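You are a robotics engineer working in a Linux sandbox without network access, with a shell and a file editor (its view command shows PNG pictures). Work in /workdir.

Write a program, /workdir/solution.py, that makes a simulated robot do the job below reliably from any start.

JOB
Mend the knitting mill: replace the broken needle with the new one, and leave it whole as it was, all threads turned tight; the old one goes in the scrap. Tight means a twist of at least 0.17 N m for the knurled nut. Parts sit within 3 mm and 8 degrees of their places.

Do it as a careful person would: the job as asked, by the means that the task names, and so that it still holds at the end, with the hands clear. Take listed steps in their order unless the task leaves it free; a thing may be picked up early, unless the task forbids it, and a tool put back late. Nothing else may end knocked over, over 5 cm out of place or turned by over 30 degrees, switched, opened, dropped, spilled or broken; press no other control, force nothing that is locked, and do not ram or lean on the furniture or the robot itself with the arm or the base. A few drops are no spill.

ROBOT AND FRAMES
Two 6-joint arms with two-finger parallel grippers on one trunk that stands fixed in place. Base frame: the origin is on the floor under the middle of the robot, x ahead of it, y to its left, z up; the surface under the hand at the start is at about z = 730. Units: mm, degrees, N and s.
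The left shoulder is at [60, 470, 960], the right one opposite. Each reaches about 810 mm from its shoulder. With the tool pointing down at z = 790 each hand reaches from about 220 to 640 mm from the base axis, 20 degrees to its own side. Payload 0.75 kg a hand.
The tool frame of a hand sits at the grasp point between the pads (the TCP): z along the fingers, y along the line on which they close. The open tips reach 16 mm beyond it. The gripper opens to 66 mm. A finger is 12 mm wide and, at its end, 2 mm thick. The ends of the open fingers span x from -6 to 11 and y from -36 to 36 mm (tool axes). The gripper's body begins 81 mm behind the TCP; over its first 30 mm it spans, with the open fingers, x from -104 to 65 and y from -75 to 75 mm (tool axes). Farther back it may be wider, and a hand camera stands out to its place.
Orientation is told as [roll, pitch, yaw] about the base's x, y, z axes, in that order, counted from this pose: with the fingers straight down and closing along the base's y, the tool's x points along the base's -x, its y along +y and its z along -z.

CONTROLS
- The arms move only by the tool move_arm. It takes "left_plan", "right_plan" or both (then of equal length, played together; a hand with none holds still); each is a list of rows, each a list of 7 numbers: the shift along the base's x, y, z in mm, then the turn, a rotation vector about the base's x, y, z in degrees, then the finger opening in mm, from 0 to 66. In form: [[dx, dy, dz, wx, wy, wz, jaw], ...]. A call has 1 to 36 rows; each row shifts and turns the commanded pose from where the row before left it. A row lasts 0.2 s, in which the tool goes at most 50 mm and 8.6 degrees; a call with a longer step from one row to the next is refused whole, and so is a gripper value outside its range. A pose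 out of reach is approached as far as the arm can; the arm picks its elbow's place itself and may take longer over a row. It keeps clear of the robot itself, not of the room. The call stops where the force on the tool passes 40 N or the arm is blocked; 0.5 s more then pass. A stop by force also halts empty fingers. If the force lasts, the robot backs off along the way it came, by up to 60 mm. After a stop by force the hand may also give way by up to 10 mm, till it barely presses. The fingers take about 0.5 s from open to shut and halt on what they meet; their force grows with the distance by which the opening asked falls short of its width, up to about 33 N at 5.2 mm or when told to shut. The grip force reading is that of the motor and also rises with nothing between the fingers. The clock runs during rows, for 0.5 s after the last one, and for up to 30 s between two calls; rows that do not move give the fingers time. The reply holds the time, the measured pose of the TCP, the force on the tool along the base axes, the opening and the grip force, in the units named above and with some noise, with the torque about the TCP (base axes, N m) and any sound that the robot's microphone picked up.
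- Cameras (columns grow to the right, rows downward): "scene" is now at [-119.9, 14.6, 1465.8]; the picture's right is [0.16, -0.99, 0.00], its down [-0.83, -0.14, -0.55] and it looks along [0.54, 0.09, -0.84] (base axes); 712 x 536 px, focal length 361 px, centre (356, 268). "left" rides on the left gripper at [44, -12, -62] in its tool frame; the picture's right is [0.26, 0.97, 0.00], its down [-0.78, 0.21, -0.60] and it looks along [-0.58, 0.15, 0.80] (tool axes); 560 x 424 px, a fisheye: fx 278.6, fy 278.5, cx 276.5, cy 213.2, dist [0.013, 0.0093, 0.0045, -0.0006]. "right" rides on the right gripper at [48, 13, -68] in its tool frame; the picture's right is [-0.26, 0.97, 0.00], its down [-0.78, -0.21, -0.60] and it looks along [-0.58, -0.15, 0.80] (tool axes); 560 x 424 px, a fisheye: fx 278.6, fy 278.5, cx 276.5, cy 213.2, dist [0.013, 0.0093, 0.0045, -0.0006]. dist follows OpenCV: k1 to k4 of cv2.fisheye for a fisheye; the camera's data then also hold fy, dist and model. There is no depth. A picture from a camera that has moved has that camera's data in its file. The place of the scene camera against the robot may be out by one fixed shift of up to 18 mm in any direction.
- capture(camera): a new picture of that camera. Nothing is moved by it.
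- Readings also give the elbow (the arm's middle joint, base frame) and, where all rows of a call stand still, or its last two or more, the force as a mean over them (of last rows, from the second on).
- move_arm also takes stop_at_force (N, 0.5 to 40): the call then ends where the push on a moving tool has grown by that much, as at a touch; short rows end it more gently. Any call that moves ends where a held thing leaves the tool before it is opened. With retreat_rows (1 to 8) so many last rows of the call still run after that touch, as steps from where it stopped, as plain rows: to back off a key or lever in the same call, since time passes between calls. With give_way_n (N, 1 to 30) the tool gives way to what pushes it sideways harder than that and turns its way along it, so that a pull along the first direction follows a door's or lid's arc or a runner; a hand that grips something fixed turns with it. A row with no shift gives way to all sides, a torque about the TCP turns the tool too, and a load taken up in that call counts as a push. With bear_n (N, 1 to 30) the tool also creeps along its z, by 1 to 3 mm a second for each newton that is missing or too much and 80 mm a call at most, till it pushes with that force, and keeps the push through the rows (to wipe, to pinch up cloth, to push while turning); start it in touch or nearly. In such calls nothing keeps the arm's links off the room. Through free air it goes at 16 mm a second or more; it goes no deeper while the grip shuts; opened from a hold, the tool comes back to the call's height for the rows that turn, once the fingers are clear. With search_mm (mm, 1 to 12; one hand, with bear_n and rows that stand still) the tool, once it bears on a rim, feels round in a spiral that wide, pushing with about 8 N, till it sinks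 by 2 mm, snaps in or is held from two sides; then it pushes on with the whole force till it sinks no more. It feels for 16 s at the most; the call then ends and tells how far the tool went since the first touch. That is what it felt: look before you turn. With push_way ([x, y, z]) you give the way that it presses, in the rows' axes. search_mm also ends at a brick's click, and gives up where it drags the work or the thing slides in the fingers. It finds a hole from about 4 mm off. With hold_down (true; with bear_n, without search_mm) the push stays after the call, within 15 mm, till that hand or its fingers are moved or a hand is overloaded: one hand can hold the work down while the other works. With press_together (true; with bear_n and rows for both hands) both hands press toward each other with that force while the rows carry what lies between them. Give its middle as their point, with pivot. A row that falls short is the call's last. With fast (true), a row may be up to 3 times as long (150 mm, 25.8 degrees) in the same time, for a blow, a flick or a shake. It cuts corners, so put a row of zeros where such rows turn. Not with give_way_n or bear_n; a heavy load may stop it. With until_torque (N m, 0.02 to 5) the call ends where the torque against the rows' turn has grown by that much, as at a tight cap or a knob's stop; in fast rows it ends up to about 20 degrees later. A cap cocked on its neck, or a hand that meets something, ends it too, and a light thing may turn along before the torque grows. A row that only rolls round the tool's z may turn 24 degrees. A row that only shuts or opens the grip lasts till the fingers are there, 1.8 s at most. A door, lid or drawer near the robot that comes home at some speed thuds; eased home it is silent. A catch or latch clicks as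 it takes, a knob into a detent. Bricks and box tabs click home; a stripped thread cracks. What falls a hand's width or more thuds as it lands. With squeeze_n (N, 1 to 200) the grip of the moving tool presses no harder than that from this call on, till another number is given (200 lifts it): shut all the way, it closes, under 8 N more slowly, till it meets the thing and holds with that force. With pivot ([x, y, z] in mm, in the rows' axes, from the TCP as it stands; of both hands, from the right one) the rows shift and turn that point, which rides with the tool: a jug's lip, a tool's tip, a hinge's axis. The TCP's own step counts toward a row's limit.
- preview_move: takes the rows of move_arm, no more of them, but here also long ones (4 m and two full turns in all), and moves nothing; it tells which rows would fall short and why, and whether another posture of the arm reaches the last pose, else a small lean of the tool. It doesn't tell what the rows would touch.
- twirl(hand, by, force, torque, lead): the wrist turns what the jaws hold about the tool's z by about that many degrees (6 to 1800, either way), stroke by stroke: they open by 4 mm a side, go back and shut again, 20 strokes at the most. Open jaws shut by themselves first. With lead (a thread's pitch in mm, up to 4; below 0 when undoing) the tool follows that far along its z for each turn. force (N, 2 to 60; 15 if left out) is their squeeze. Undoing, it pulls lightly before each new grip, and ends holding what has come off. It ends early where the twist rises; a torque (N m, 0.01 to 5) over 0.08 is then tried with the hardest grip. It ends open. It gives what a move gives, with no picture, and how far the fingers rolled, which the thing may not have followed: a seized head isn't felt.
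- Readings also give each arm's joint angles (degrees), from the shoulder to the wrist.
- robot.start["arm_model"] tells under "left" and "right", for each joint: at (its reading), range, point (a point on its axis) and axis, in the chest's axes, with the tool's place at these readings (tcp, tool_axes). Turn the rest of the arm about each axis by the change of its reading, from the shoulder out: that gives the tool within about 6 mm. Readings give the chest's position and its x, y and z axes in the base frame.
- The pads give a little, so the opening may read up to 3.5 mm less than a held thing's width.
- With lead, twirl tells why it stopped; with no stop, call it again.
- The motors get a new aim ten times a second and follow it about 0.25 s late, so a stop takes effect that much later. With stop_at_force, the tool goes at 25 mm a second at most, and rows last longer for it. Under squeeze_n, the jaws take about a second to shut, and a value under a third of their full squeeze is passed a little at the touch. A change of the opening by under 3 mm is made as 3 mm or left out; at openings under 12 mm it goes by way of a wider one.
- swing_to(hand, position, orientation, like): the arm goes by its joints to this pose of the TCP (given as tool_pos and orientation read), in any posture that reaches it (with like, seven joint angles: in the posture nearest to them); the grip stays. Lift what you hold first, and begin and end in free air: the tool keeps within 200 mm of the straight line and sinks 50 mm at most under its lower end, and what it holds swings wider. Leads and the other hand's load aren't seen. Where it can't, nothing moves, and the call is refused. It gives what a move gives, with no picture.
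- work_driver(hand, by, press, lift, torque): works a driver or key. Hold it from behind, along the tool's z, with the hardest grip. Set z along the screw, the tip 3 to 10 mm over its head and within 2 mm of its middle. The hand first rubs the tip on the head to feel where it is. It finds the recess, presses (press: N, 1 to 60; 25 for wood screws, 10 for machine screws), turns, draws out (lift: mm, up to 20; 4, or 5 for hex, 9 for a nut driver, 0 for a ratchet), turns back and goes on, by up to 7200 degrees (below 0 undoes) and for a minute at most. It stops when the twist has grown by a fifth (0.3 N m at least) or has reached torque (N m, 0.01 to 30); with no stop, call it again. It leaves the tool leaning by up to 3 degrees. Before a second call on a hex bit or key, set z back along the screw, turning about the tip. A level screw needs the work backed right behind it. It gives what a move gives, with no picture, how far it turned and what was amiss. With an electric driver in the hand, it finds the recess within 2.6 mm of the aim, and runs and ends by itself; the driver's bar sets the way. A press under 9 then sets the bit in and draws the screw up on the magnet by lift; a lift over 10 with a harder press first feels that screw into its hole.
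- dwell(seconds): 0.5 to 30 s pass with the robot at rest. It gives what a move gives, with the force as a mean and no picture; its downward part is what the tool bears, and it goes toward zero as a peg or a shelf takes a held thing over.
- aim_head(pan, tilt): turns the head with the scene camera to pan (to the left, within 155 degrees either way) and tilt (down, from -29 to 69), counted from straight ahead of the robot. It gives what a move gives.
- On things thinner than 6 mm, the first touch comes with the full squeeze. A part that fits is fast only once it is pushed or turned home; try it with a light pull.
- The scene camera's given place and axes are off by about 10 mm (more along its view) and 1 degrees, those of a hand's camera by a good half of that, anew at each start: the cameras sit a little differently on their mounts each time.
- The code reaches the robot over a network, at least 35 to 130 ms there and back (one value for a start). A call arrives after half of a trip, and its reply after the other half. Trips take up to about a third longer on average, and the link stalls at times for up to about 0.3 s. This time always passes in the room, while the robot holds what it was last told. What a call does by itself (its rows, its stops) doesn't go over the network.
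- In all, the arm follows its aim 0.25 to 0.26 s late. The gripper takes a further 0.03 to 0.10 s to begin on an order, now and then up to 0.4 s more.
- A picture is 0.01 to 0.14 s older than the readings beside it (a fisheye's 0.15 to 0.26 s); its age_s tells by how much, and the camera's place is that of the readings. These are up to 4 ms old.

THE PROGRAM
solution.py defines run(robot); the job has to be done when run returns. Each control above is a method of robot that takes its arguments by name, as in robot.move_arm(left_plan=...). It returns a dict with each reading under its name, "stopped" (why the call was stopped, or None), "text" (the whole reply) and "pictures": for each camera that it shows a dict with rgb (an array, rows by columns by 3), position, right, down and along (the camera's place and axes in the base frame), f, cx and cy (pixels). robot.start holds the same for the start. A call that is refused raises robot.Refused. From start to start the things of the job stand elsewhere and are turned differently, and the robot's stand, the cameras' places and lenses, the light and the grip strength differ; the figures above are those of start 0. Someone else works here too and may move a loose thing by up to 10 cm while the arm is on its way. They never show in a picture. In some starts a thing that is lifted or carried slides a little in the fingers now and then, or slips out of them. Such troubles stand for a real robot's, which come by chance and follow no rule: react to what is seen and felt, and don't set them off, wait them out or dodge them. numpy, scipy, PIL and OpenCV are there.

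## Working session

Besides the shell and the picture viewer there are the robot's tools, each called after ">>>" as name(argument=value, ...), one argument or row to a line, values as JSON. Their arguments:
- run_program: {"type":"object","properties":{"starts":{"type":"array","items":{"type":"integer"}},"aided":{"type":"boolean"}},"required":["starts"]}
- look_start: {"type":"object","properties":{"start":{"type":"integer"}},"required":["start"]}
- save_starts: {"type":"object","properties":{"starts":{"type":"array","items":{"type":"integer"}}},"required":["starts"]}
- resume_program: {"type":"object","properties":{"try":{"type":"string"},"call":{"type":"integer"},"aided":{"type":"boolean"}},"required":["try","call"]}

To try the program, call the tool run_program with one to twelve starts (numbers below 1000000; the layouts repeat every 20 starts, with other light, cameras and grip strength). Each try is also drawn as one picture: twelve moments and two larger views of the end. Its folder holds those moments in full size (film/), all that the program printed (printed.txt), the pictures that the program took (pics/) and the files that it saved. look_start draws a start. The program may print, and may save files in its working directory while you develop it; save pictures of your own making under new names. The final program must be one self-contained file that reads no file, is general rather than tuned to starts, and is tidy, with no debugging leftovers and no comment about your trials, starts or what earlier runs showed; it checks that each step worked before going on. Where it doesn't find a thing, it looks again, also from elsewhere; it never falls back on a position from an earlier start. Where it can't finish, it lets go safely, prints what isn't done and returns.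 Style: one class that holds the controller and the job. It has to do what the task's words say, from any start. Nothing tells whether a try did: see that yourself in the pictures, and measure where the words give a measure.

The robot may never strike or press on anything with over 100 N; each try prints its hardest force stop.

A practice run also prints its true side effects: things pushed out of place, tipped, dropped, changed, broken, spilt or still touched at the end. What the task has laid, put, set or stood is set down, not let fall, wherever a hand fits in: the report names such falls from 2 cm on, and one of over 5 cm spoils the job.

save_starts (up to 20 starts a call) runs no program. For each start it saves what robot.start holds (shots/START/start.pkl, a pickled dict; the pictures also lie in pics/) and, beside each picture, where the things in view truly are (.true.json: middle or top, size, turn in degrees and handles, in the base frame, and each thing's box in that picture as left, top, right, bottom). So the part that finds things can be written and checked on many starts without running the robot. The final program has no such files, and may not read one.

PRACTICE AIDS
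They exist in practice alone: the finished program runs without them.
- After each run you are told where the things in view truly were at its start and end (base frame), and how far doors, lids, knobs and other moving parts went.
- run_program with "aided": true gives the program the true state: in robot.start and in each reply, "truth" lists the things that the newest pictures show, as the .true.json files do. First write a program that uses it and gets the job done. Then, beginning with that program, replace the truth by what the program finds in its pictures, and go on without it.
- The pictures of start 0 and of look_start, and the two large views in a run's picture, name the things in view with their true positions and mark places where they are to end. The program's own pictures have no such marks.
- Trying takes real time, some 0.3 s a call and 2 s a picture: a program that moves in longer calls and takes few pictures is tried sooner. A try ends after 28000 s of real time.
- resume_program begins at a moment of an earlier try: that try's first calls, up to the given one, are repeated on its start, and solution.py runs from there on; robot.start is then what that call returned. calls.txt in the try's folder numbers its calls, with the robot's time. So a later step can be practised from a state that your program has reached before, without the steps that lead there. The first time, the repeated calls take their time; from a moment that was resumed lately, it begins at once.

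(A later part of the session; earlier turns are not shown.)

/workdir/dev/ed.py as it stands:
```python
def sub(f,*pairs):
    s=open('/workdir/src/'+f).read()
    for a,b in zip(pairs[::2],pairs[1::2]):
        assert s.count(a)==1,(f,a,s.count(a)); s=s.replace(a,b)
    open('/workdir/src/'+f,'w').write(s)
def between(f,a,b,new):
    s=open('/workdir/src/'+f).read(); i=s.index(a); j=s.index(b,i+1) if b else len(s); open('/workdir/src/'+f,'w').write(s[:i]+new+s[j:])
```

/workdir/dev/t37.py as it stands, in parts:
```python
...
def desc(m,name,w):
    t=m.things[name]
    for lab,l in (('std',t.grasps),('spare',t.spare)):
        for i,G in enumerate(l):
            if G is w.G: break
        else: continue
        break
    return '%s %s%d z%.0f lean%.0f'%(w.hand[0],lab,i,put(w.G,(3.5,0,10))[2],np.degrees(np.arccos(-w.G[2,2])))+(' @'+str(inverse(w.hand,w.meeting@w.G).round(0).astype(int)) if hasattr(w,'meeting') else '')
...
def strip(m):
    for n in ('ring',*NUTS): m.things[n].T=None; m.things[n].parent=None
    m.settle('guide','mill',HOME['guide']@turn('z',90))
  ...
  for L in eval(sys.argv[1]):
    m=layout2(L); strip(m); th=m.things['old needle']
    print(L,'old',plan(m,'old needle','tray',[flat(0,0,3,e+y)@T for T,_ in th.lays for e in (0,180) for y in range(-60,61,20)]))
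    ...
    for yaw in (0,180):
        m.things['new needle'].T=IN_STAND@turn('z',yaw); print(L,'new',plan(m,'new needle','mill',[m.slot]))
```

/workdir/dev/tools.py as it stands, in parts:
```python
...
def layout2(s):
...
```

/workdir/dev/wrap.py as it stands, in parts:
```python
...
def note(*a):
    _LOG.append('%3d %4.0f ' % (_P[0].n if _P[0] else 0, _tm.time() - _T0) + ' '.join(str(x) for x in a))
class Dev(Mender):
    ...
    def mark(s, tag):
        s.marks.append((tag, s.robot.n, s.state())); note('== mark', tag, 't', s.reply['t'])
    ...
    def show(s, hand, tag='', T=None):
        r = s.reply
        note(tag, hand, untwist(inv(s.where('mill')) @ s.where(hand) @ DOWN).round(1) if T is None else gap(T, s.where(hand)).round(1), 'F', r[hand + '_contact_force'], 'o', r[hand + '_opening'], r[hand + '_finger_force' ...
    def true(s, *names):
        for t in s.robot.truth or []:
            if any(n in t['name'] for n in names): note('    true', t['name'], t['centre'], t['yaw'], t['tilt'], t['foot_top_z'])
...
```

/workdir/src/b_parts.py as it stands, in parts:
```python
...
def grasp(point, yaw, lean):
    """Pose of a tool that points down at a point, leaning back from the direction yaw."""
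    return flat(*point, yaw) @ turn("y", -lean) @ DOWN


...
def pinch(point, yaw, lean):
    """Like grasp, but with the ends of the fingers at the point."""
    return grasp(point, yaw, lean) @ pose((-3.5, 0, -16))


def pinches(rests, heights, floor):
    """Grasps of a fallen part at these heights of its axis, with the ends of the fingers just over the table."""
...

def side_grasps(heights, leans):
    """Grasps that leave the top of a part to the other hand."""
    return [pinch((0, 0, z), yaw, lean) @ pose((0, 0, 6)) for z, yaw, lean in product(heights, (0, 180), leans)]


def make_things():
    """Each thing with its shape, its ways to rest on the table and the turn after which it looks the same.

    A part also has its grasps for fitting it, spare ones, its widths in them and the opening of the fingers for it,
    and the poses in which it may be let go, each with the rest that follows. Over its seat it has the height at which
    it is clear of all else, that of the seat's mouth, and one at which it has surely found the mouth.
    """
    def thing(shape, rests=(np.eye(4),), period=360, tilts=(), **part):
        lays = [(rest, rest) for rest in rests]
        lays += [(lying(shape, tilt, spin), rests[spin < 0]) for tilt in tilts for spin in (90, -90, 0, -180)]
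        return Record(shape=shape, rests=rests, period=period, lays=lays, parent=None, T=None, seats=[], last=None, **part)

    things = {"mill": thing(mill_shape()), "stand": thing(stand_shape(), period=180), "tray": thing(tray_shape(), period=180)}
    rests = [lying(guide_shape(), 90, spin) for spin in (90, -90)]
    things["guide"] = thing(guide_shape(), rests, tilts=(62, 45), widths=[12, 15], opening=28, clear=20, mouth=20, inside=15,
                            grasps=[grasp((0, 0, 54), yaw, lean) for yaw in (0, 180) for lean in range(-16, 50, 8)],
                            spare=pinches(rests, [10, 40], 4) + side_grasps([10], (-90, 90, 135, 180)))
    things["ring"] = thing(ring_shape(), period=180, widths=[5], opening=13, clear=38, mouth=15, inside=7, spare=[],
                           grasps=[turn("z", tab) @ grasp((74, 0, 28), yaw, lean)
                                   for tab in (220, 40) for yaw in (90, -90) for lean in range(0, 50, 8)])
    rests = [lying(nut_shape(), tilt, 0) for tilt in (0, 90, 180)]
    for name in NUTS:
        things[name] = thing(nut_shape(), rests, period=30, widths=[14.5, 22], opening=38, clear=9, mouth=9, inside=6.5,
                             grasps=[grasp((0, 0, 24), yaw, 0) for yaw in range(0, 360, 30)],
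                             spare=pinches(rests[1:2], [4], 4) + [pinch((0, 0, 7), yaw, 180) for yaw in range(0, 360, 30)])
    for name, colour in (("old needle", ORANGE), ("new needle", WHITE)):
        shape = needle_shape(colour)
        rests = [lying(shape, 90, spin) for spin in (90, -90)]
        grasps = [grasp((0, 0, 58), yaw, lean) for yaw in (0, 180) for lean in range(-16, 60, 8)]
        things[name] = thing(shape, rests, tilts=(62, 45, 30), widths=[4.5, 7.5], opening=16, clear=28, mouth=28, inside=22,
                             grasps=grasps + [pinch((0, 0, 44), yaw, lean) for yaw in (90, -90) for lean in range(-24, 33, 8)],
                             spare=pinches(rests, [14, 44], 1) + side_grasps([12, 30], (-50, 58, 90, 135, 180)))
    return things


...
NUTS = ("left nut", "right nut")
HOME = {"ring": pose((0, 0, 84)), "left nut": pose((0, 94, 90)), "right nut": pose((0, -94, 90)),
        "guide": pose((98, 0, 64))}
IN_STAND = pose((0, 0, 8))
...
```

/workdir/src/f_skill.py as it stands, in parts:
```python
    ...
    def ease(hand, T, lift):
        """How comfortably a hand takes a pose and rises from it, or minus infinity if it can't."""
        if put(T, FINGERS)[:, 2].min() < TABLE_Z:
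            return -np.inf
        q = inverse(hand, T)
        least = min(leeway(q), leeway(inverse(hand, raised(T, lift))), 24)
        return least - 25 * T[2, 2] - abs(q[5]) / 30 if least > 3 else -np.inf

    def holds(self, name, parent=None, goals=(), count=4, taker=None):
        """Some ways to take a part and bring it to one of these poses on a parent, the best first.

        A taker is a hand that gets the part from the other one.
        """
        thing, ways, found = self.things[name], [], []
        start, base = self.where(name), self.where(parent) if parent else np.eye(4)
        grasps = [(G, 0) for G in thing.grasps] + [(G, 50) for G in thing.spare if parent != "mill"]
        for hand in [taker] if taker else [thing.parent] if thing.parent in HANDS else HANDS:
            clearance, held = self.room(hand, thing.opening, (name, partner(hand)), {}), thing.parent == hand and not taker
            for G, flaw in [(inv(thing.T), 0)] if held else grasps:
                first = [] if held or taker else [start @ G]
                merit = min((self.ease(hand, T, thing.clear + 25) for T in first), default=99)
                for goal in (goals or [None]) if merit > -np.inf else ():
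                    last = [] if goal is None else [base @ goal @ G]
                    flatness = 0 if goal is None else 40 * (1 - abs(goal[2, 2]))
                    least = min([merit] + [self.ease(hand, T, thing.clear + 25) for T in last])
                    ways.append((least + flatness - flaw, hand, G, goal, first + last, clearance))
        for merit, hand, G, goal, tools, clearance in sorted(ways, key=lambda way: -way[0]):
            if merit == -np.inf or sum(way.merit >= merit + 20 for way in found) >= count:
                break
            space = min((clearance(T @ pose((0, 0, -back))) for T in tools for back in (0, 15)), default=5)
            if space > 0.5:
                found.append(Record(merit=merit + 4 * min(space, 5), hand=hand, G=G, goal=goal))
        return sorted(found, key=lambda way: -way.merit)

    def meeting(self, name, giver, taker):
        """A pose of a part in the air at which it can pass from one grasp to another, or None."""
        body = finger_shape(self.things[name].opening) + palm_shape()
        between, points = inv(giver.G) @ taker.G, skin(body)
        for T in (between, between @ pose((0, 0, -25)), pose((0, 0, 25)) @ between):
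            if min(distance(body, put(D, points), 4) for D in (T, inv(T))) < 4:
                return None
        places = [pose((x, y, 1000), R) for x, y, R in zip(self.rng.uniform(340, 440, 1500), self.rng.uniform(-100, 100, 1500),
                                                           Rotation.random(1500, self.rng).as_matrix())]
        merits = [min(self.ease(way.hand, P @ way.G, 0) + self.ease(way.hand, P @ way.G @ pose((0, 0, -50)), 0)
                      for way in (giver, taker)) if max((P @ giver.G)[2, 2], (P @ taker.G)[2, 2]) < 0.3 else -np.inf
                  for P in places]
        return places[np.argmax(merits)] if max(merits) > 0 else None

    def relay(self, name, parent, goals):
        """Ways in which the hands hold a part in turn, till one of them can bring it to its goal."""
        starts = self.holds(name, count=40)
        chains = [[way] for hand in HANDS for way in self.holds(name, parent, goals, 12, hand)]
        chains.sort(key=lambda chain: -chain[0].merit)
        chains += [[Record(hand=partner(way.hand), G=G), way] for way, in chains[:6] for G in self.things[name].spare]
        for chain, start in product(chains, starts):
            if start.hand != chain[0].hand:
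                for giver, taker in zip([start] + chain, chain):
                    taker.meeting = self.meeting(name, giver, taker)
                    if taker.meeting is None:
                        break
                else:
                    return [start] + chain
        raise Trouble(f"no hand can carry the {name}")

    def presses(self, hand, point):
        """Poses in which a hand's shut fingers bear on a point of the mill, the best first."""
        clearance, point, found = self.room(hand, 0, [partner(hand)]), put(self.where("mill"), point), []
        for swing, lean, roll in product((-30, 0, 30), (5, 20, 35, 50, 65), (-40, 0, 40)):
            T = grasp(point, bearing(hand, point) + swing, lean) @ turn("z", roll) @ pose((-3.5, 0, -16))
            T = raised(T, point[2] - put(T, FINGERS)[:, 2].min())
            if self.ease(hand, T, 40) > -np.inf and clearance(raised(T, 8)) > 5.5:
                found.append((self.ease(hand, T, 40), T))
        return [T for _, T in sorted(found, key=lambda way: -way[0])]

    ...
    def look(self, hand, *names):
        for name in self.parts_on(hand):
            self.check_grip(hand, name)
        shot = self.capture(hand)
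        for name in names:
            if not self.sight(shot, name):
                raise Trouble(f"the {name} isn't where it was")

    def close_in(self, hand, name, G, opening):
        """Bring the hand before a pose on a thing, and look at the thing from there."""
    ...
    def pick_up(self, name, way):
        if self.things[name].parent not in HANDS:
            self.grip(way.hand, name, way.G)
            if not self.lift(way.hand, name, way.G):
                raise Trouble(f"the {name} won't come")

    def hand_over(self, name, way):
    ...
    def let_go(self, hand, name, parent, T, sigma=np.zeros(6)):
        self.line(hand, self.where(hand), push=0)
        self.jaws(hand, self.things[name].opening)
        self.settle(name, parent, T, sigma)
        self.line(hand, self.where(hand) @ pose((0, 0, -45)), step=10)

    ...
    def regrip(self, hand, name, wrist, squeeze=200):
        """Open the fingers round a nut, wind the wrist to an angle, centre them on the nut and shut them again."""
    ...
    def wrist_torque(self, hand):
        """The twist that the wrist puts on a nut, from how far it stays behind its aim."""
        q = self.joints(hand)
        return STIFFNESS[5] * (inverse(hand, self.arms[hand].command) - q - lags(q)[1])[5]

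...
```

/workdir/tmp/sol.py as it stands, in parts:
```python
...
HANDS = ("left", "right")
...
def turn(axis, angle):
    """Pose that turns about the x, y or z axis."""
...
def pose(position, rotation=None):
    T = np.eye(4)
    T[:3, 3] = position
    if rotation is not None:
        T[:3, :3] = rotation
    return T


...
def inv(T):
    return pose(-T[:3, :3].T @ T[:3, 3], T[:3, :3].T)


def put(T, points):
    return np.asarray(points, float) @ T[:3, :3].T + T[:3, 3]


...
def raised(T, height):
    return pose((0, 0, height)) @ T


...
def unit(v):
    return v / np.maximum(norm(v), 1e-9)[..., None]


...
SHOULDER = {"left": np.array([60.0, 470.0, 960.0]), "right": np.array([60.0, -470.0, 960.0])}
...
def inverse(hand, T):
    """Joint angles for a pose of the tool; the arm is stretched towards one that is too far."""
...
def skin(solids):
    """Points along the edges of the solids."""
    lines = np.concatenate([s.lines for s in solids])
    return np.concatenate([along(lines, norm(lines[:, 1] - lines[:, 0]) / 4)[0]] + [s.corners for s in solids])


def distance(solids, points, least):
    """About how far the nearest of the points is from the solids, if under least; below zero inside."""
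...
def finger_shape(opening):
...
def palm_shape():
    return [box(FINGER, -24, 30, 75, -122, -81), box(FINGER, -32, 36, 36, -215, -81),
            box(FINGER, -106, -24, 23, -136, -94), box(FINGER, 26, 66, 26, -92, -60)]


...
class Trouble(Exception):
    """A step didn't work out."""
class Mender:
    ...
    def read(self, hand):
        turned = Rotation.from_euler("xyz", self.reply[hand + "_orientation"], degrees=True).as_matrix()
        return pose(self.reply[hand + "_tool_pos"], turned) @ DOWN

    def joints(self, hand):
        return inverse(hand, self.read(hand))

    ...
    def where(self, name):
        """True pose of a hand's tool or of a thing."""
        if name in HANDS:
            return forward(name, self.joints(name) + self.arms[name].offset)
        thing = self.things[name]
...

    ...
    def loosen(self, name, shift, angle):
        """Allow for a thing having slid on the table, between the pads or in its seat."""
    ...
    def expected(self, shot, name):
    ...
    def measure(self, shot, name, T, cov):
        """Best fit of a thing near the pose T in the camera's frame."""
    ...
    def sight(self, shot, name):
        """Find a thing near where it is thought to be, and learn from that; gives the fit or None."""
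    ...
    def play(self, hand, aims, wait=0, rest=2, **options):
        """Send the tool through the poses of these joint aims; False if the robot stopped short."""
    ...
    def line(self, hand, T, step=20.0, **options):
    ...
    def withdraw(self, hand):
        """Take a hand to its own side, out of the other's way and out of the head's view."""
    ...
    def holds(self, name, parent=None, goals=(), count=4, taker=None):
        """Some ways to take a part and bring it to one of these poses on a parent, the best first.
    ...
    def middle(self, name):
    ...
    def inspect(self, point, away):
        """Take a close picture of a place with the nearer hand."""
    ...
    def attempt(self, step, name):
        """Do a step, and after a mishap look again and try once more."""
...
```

```bash
cd /workdir && cat > dev/t38.py <<'E'
from t37 import *
def pair(m,name,G1,G2):
    body = finger_shape(m.things[name].opening) + palm_shape(); b=inv(G1)@G2; pts=skin(body)
    return min(distance(body,put(D,pts),20) for T in (b,b@pose((0,0,-25)),pose((0,0,25))@b) for D in (T,inv(T)))
m=layout2(19); strip(m); m.things['old needle'].T=None; name='new needle'
st=m.holds(name,count=40); en=[w for h in HANDS for w in m.holds(name,'mill',[m.slot],12,h)]
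print([desc(m,name,w) for w in st]); print([desc(m,name,w) for w in en])
for a in st:
    if 'spare' in desc(m,name,a): print(desc(m,name,a),np.array([pair(m,name,a.G,b.G) for b in en]).round(0))
t=m.things[name]
for i,G in enumerate(t.spare): print(i,np.array([pair(m,name,G,b) for b in t.grasps[::2]]).round(0).astype(int))
E
cd dev && python t38.py 2>&1 | tail -70 || true; cd ..; PYTHONPATH=dev python dev/t38.py | cut -c1-600
```

```text
['r std24 z50 lean8', 'r std25 z50 lean16', 'r std13 z48 lean8', 'r std14 z47 lean16', 'r std26 z49 lean24', 'r std1 z49 lean8', 'r std23 z50 lean0', 'r std0 z49 lean16', 'r std12 z48 lean0', 'r std30 z50 lean8', 'r std15 z47 lean24', 'r std29 z50 lean16', 'r std28 z49 lean24', 'r std16 z48 lean32', 'r std31 z50 lean0', 'r std2 z48 lean0', 'r std27 z49 lean32', 'r std11 z49 lean8', 'r std17 z48 lean40', 'r std3 z48 lean8', 'r std18 z49 lean48', 'r std32 z50 lean8', 'r std10 z49 lean16', 'r std4 z47 lean16', 'r std19 z50 lean56', 'r std33 z50 lean16', 'r std5 z47 lean24', 'r std22 z50 lean8', 'r spare23 z48 lean55', 'r spare18 z48 lean55', 'r spare34 z30 lean50', 'r spare40 z30 lean58']
['l std31 z50 lean0', 'l std32 z50 lean8', 'l std23 z50 lean0', 'l std24 z50 lean8', 'l std14 z47 lean16', 'l std13 z48 lean8', 'l std15 z47 lean24', 'l std33 z50 lean16', 'l std25 z50 lean16', 'l std12 z48 lean0', 'l std22 z50 lean8', 'l std30 z50 lean8', 'l std11 z49 lean8', 'l std34 z49 lean24', 'l std26 z49 lean24']
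r spare23 z48 lean55 [-18.  -7. -10. -14. -20. -20. -15.  -2. -18. -19. -15. -27. -20.  -2. -29.]
r spare18 z48 lean55 [ -8. -13. -16. -26. -18. -20.  -9. -14. -32. -19.  -5. -30. -19. -19. -26.]
r spare34 z30 lean50 [-18. -18. -18. -18. -19. -16. -32. -19. -19.  -8. -18. -18. -16. -16. -16.]
r spare40 z30 lean58 [-18. -20. -18. -20. -28. -23. -34. -20. -20. -16. -20. -20.  -9.  -9.  -9.]
0 [-20 -20 -20   0  -2 -19 -20 -21   0  -1 -33 -24 -20   2   9 -15 -21 -33]
1 [ 16  15  13  14  13  16  15  13  14  13 -17  13  19  19  20  18  17   4]
2 [20 20 20 20 20 20 20 20 20 20 20 20 20 20 20 20 20 20]
3 [20 20 20 20 20 20 20 20 20 20 20 20 20 20 20 20 20 20]
4 [19 20 16 19 15 19 20 16 19 15 16 20 20 20 20 20 19  9]
5 [ -8  -8  -6  -4  -3  -8  -8  -6  -4  -3 -32  -8   6  14  13   1 -15 -16]
6 [-21 -19 -18  -8 -10 -21 -19 -19  -8 -10 -24 -30 -13 -19  -2  -5 -26 -26]
7 [ -3  -1  -1  -2  -3  -3  -1  -1  -2  -3 -16 -15  -2  -2  -2  -2  -2  -3]
8 [-1  0  2  0  0 -1  0  2  0  0 -1  0  0  0  0 -1 -1 -2]
9 [-1  0  2  0 -1 -1  0  2  0 -1 -2 -2 -1  0  0 -1 -1 -2]
10 [ -3  -1   0  -1  -2  -3  -1   0  -1  -2  -2  -2  -2  -2  -2  -2  -2 -13]
11 [-20 -19 -20  -8  -9 -20 -19 -20  -8  -9 -29 -27  -7  -2  -2 -15 -14 -29]
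12 [-19 -20 -21   0  -1 -20 -20 -20   0  -2   9 -15 -21 -33 -33 -24 -20   2]
13 [ 16  15  13  14  13  16  15  13  14  13  20  18  17   4 -17  13  19  19]
14 [20 20 20 20 20 20 20 20 20 20 20 20 20 20 20 20 20 20]
15 [20 20 20 20 20 20 20 20 20 20 20 20 20 20 20 20 20 20]
16 [19 20 16 19 15 19 20 16 19 15 20 20 19  9 16 20 20 20]
17 [ -8  -8  -6  -4  -3  -8  -8  -6  -4  -3  13   1 -15 -16 -32  -8   6  14]
18 [-21 -19 -19  -8 -10 -21 -19 -18  -8 -10  -2  -5 -26 -26 -24 -30 -13 -19]
19 [ -3  -1  -1  -2  -3  -3  -1  -1  -2  -3  -2  -2  -2  -3 -16 -15  -2  -2]
20 [-1  0  2  0  0 -1  0  2  0  0  0 -1 -1 -2 -1  0  0  0]
21 [-1  0  2  0 -1 -1  0  2  0 -1  0 -1 -1 -2 -2 -2 -1  0]
22 [ -3  -1   0  -1  -2  -3  -1   0  -1  -2  -2  -2  -2 -13  -2  -2  -2  -2]
23 [-20 -19 -20  -8  -9 -20 -19 -20  -8  -9  -2 -15 -14 -29 -29 -27  -7  -2]
24 [-33  -6   3   8   8   1  -8 -18 -34 -30 -14 -14  -6  -5 -14 -14  -6  -5]
25 [ -7 -21 -25 -33 -27 -25 -21  -9   6   5  -8 -20 -20  -9  -8 -20 -20  -9]
26 [ 17  15  14  -8 -15  -2  17  17  16  14  16  17  16  14  16  17  16  14]
27 [19 17 17 15 18 18 17 16 16 19 19 20 20 20 19 20 20 20]
28 [20 20 20 17 20 20 20 20 18 20 20 20 20 20 20 20 20 20]
29 [  1  -8 -18 -34 -30 -33  -6   3   8   8 -14 -14  -6  -5 -14 -14  -6  -5]
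30 [-25 -21  -9   6   5  -7 -21 -25 -33 -27  -8 -20 -20  -9  -8 -20 -20  -9]
31 [ -2  17  17  16  14  17  15  14  -8 -15  16  17  16  14  16  17  16  14]
32 [18 17 16 16 19 19 17 17 15 18 19 20 20 20 19 20 20 20]
33 [20 20 20 18 20 20 20 20 17 20 20 20 20 20 20 20 20 20]
34 [-32  -8  -1  -1  -1  -9  -8 -19 -30 -33 -14 -18 -18 -16 -14 -18 -18 -16]
35 [ -4 -16 -28 -31 -29 -32 -19 -20  -1  -2  -8 -20 -20  -9  -8 -20 -20  -9]
36 [  3   1   2 -14 -27 -18   4   3   2   1   4   4   4   4   4   4   4   4]
37 [6 4 4 2 5 5 4 3 3 6 6 7 7 7 6 7 7 7]
38 [6 6 4 4 5 6 6 4 3 5 6 7 7 6 6 7 7 6]
39 [ -9  -8 -19 -30 -33 -32  -8  -1  -1  -1 -14 -18 -18 -16 -14 -18 -18 -16]
40 [-32 -19 -20  -1  -2  -4 -16 -28 -31 -29  -8 -20 -20  -9  -8 -20 -20  -9]
41 [-18   4   3   2   1   3   1   2 -14 -27   4   4   4   4   4   4   4   4]
42 [5 4 3 3 6 6 4 4 2 5 6 7 7 7 6 7 7 7]
43 [6 6 4 3 5 6 6 4 4 5 6 7 7 6 6 7 7 6]Traceback (most recent call last):
  File "/workdir/dev/t38.py", line 1, in <module>
    from t37 import *
  File "/workdir/dev/t37.py", line 1, in <module>
    from tools import *
  File "/workdir/dev/tools.py", line 2, in <module>
    import numpy as np, cv2
ModuleNotFoundError: No module named 'cv2'
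```

```bash
cd /workdir && python - <<'E'
import sys; sys.path.insert(0,'dev')
from ed import *
sub('b_parts.py','pinch((0, 0, z), yaw, lean) @ pose((0, 0, 6))','pinch((0, 0, z), yaw, lean) @ pose((0, 0, 4))',
 'grasps = [grasp((0, 0, 58), yaw, lean) for yaw in (0, 180) for lean in range(-16, 60, 8)]','grasps = [grasp((0, 0, 63), yaw, lean) for yaw in (0, 180) for lean in range(-32, 60, 8)]',
 'spare=pinches(rests, [14, 44], 1) + side_grasps([12, 30], (-50, 58, 90, 135, 180)))','spare=side_grasps([12, 29], (-50, 58, 90, 135)) + pinches(rests, [14, 44], 1))',
 'spare=pinches(rests, [10, 40], 4) + side_grasps([10], (-90, 90, 135, 180)))','spare=side_grasps([10], (-90, 90, 135)) + pinches(rests, [10, 40], 4))')
between('f_skill.py','    def meeting(','    def presses(','''    def meeting(self, name, giver, taker):
        """A pose of a part in the air at which it can pass from one grasp to another, or None."""
        body = finger_shape(self.things[name].opening) + palm_shape()
        between, points = inv(giver.G) @ taker.G, skin(body)
        for T in (between, between @ pose((0, 0, -25)), pose((0, 0, 25)) @ between):
            if any(distance(body, put(D, points), 4) < 3.5 for D in (T, inv(T))):
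                return None
        turns = Rotation.random(20000, self.rng).as_matrix()
        inward = [(turns @ way.G[:3, 2]) @ unit(np.array([1, -2 * np.sign(SHOULDER[way.hand][1]), -2])) for way in (giver, taker)]
        places = [pose((self.rng.uniform(340, 440), self.rng.uniform(-80, 80), 1000), R)
                  for R in turns[np.argsort(-np.minimum(*inward))[:200]]]
        merits = [min(self.ease(way.hand, P @ way.G @ pose((0, 0, -back)), 0) for way in (giver, taker) for back in (0, 50))
                  for P in places]
        return places[np.argmax(merits)] if max(merits) > 0 else None

    def relay(self, name, parent, goals):
        """Ways in which the hands hold a part in turn, till one of them can bring it to its goal."""
        def extended(way, chains):
            for taker, *later in chains:
                meeting = self.meeting(name, way, taker) if taker.hand != way.hand else None
                if meeting is not None:
                    return [way, Record(**vars(taker), meeting=meeting), *later]

        ends = [way for hand in HANDS for way in self.holds(name, parent, goals, 20, hand)]
        starts, chains = self.holds(name, count=99), [[way] for way in sorted(ends, key=lambda way: -way.merit)]
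        for _ in range(3):
            for chain in filter(None, (extended(way, chains) for way in starts)):
                return chain
            ways = [Record(hand=hand, G=G) for hand in HANDS for G in self.things[name].spare[:16]]
            chains = list(filter(None, (extended(way, chains) for way in ways)))
        raise Trouble(f"no hand can carry the {name}")

''')
E
time python dev/t37.py "[13,17,19]"
```

```text
13 old l std19 z52 lean24 merit 82 2s
13 new r std29 z50 lean16 -> l spare2 z12 lean90 @[-44  14  91 -26  36  35] -> r std37 z50 lean16 @[  47    8   92   33   53 -145] merit 50 4s
13 new r std37 z50 lean16 merit 50 0s
17 old r std35 z50 lean0 -> l spare2 z12 lean90 @[-50  23  78 -42  56 107] -> r spare14 z29 lean90 @[ 33  27 110 116  68 -12] -> l std11 z55 lean56 @[-25  17  95 -83  63  91] merit 86 6s
17 new r std17 z53 lean8 merit 58 0s
17 new r std36 z50 lean8 merit 58 0s
19 old l std19 z52 lean24 merit 80 1s
19 new r std28 z50 lean8 -> l spare2 z12 lean90 @[-60  26  72 -12  38  27] -> r spare14 z29 lean90 @[ 33  27 110 116  68 -12] -> l std35 z50 lean0 @[-48  27  63 -35  65 143] merit 66 4s
19 new r std36 z50 lean8 -> l spare2 z12 lean90 @[-39  11  96 -49  52 103] -> r spare14 z29 lean90 @[ 32  33 100 117  65   4] -> l std35 z50 lean0 @[-42  30  59 -33  64 145] merit 66 4s
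real	0m22.891s
user	0m22.901s
sys	0m0.084s
```

```bash
cd /workdir && python - <<'E'
import sys; sys.path.insert(0,'dev')
from ed import *
sub('f_skill.py','''                break
            space = min(''','''                break
            if any(way.hand == hand and way.G is G for way in found):
                continue
            space = min(''','self.holds(name, parent, goals, 20, hand)','self.holds(name, parent, goals, 99, hand)')
s=open('dev/t38.py').read(); s=s[:s.index('t=m.things[name]')].replace('12,h','99,h').replace('count=40','count=99'); open('dev/t38.py','w').write(s)
E
python dev/t38.py | cut -c1-900 | tail -n +2; python dev/t37.py "[17]"
```

```text
['l std35 z50 lean0', 'l std36 z50 lean8', 'l std18 z52 lean16', 'l std27 z50 lean0', 'l std28 z50 lean8', 'l std17 z53 lean8', 'l std16 z53 lean0', 'l std19 z52 lean24', 'l std15 z54 lean8', 'l std37 z50 lean16', 'l std29 z50 lean16', 'l std14 z54 lean16', 'l std26 z50 lean8', 'l std34 z50 lean8', 'l std13 z55 lean24', 'l std38 z49 lean24', 'l std30 z49 lean24', 'l std20 z53 lean32', 'l std22 z54 lean48', 'l std12 z56 lean32', 'l std1 z55 lean24', 'l std0 z56 lean32', 'l std2 z54 lean16']
r spare39 z48 lean55 [-18.  -7. -18. -10. -14. -18. -16. -15. -16.  -2. -18. -18. -15. -27. -15.  -2. -29.  -6.  -9.  -9. -15.  -9. -18.]
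r spare34 z48 lean55 [ -8. -13. -19. -16. -26. -20. -20. -11. -20. -14. -32. -20.  -5. -30. -14. -19. -26.  -7. -10.  -7. -14.  -7. -20.]
r spare8 z30 lean50 [-16. -17. -18. -16. -17. -15. -11. -29. -14. -18. -18.  -8. -18. -18.   1. -14. -14. -33. -33.   1. -26. -32. -28.]
r spare13 z30 lean58 [-17. -20. -31. -17. -20. -20. -17. -30. -10. -21. -20.  -4. -20. -20.  -0.  -9.  -9. -29. -24.  -0. -32. -31. -33.]
17 old r std35 z50 lean0 -> l spare17 z14 lean90 @[-55  24  76 -26  38  44] merit 42 4s
17 new r std17 z53 lean8 merit 58 0s
17 new r std36 z50 lean8 merit 58 0s
```

```bash
cd /workdir && python - <<'E'
import sys; sys.path.insert(0,'dev')
from ed import *
sub('b_parts.py',
 'grasps = [grasp((0, 0, 63), yaw, lean) for yaw in (0, 180) for lean in range(-32, 60, 8)]','grasps = [grasp((0, 0, 58), yaw, lean) for yaw in (0, 180) for lean in range(-16, 60, 8)]',
 'spare=side_grasps([12, 29], (-50, 58, 90, 135)) + pinches(rests, [14, 44], 1))','spare=side_grasps([9, 26]), pinches=pinches(rests, [14, 44], 1))',
 'spare=side_grasps([10], (-90, 90, 135)) + pinches(rests, [10, 40], 4))','spare=side_grasps([8, 27]), pinches=pinches(rests, [10, 40], 4))',
 'spare=pinches(rests[1:2], [4], 4) + [pinch((0, 0, 7), yaw, 180) for yaw in range(0, 360, 30)])','''spare=[pinch((0, 0, 7), yaw, 180) for yaw in range(0, 360, 30)],
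                             pinches=pinches(rests[1:2], [3], 3))''',
 'inside=7, spare=[],','inside=7,','tilts=(62, 45, 30)','tilts=(90, 62, 45, 30)',
 'def side_grasps(heights, leans):','def side_grasps(heights):','for z, yaw, lean in product(heights, (0, 180), leans)]','\n            for z, yaw, lean in product(heights, (0, 180), (90, -90, 135, -135))]','pose((0, 0, 4)) \n','pose((0, 0, 5))\n',
 'tilts=(), **part):','tilts=(), spare=(), pinches=(), **part):',
 'lays=lays, parent=None, T=None, seats=[], last=None, **part)','lays=lays, spare=spare, pinches=pinches,\n                      parent=None, T=None, seats=[], last=None, **part)',
 'its grasps for fitting it, spare ones, its widths in them and the opening of the fingers for it,\n    and the poses','its grasps for fitting it, spare ones, pinches that take it off the table when it has fallen, its\n    widths in these and the opening of the fingers for it, and the poses')
sub('f_skill.py','''        grasps = [(G, 0) for G in thing.grasps] + [(G, 50) for G in thing.spare if parent != "mill"]
''','''        others = [*thing.spare, *thing.pinches * (thing.parent is None and not taker)] * (parent != "mill")
        grasps = [(G, 0) for G in thing.grasps] + [(G, 50) for G in others]
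''','self.things[name].spare[:16]','self.things[name].spare')
E
python dev/t37.py "[13,17,19]"
cat > dev/x1.py <<'E'
def script(m):
    m.attempt(m.survey,'old needle')
    def steps(hand,n,d,push=0):
        out=[]
        for i in range(n):
            m.play(hand,[inverse(hand,m.arms[hand].command)+[0,0,0,0,0,d]])
            out.append('%.1f:%.2f/%.2f'%(m.joints(hand)[5],m.reply[hand+'_moment'][2],m.wrist_torque(hand)))
        note('  steps',' '.join(out)); m.show(hand,'  end')
    for name in NUTS:
        way=m.holds(name,count=1)[0]; hand=way.hand
        m.close_in(hand,name,way.G,38); m.line(hand,m.where(name)@way.G,step=8); m.regrip(hand,name,0); m.true('mill','nut'); m.show(hand,'  start')
        if name=='left nut':
            steps(hand,10,1.5); m.loosen('mill',3,3)
            m.regrip(hand,name,0); m.true('mill','nut'); m.line(hand,raised(m.where(hand),-1),push=13); m.show(hand,'  push')
            steps(hand,10,1.5); m.loosen('mill',3,3); m.line(hand,m.where(hand),push=0)
            m.regrip(hand,name,0); m.true('mill','nut'); steps(hand,10,-1.0)
        else:
            steps(hand,10,-0.7)
        m.loosen('mill',3,3); m.let_go(hand,name,'mill',HOME[name]); m.look(hand,'mill'); m.true('mill','nut'); m.withdraw(hand)
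    m.mark('nuts')
    name='new needle'; th=m.things[name]
    shot, fits = m.inspect(m.middle(name), 80), []
    for yaw in (0, 180):
        th.T = IN_STAND @ turn("z", yaw); fits.append((m.measure(shot, "stand", *m.expected(shot, "stand")).share, yaw))
    th.T = IN_STAND @ turn("z", max(fits)[1]); m.sight(shot,'stand')
    keep={n:m.things[n].T for n in ('ring','old needle',*NUTS)}
    for n in keep: m.things[n].T=None
    real=m.holds
    m.holds=lambda n,parent=None,goals=(),count=4,taker=None: [w for w in real(n,parent,goals,count,taker) if taker!='right']
    ways=m.relay(name,'mill',[m.slot])
    for n in keep: m.things[n].T=keep[n]
    m.pick_up(name,ways[0])
    for w in ways[1:]:
        m.hand_over(name,w); m.look(w.hand,name)
E
python dev/build.py dev/x1.py
```

```text
13 old l std15 z47 lean24 merit 79 3s
13 new r std25 z50 lean16 -> l spare0 z9 lean90 @[-50  38  52 -33  59  37] -> r std33 z50 lean16 @[  47    8   92   33   53 -145] merit 50 4s
13 new r std33 z50 lean16 merit 50 0s
17 old r std31 z50 lean0 -> l spare8 z26 lean90 @[-48  33  61 -42  54  75] merit 57 3s
17 new r std15 z47 lean24 merit 55 0s
17 new r std32 z50 lean8 merit 58 0s
19 old l std15 z47 lean24 merit 78 2s
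19 new r std24 z50 lean8 -> l spare1 z9 lean90 @[-32  23  81 -50  65 -77] -> r spare8 z26 lean90 @[ 43  25 110 124  59 103] -> l std31 z50 lean0 @[-38   5 101 -50  52   2] merit 66 4s
19 new r std32 z50 lean8 -> l spare1 z9 lean90 @[ -43   31   63  -30   58 -124] -> r spare8 z26 lean90 @[  37   32   86  102   63 -124] -> l std31 z50 lean0 @[-41  20  79 -46  63   0] merit 66 4s
```

```bash
cd /workdir && ls runs | tail -5 && wc -l src/*.py && cat dev/x1.py
```

```text
027_start0
028_start1
028_start2
028_start5
028_start8
  246 src/a_geo.py
  163 src/b_parts.py
  167 src/c_vis.py
  237 src/d_core.py
  134 src/e_move.py
  393 src/f_skill.py
  276 src/g_job.py
 1616 total
def script(m):
    m.attempt(m.survey,'old needle')
    def steps(hand,n,d,push=0):
        out=[]
        for i in range(n):
            m.play(hand,[inverse(hand,m.arms[hand].command)+[0,0,0,0,0,d]])
            out.append('%.1f:%.2f/%.2f'%(m.joints(hand)[5],m.reply[hand+'_moment'][2],m.wrist_torque(hand)))
        note('  steps',' '.join(out)); m.show(hand,'  end')
    for name in NUTS:
        way=m.holds(name,count=1)[0]; hand=way.hand
        m.close_in(hand,name,way.G,38); m.line(hand,m.where(name)@way.G,step=8); m.regrip(hand,name,0); m.true('mill','nut'); m.show(hand,'  start')
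        if name=='left nut':
            steps(hand,10,1.5); m.loosen('mill',3,3)
            m.regrip(hand,name,0); m.true('mill','nut'); m.line(hand,raised(m.where(hand),-1),push=13); m.show(hand,'  push')
            steps(hand,10,1.5); m.loosen('mill',3,3); m.line(hand,m.where(hand),push=0)
            m.regrip(hand,name,0); m.true('mill','nut'); steps(hand,10,-1.0)
        else:
            steps(hand,10,-0.7)
        m.loosen('mill',3,3); m.let_go(hand,name,'mill',HOME[name]); m.look(hand,'mill'); m.true('mill','nut'); m.withdraw(hand)
    m.mark('nuts')
    name='new needle'; th=m.things[name]
    shot, fits = m.inspect(m.middle(name), 80), []
    for yaw in (0, 180):
        th.T = IN_STAND @ turn("z", yaw); fits.append((m.measure(shot, "stand", *m.expected(shot, "stand")).share, yaw))
    th.T = IN_STAND @ turn("z", max(fits)[1]); m.sight(shot,'stand')
    keep={n:m.things[n].T for n in ('ring','old needle',*NUTS)}
    for n in keep: m.things[n].T=None
    real=m.holds
    m.holds=lambda n,parent=None,goals=(),count=4,taker=None: [w for w in real(n,parent,goals,count,taker) if taker!='right']
    ways=m.relay(name,'mill',[m.slot])
    for n in keep: m.things[n].T=keep[n]
    m.pick_up(name,ways[0])
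    for w in ways[1:]:
        m.hand_over(name,w); m.look(w.hand,name)
```

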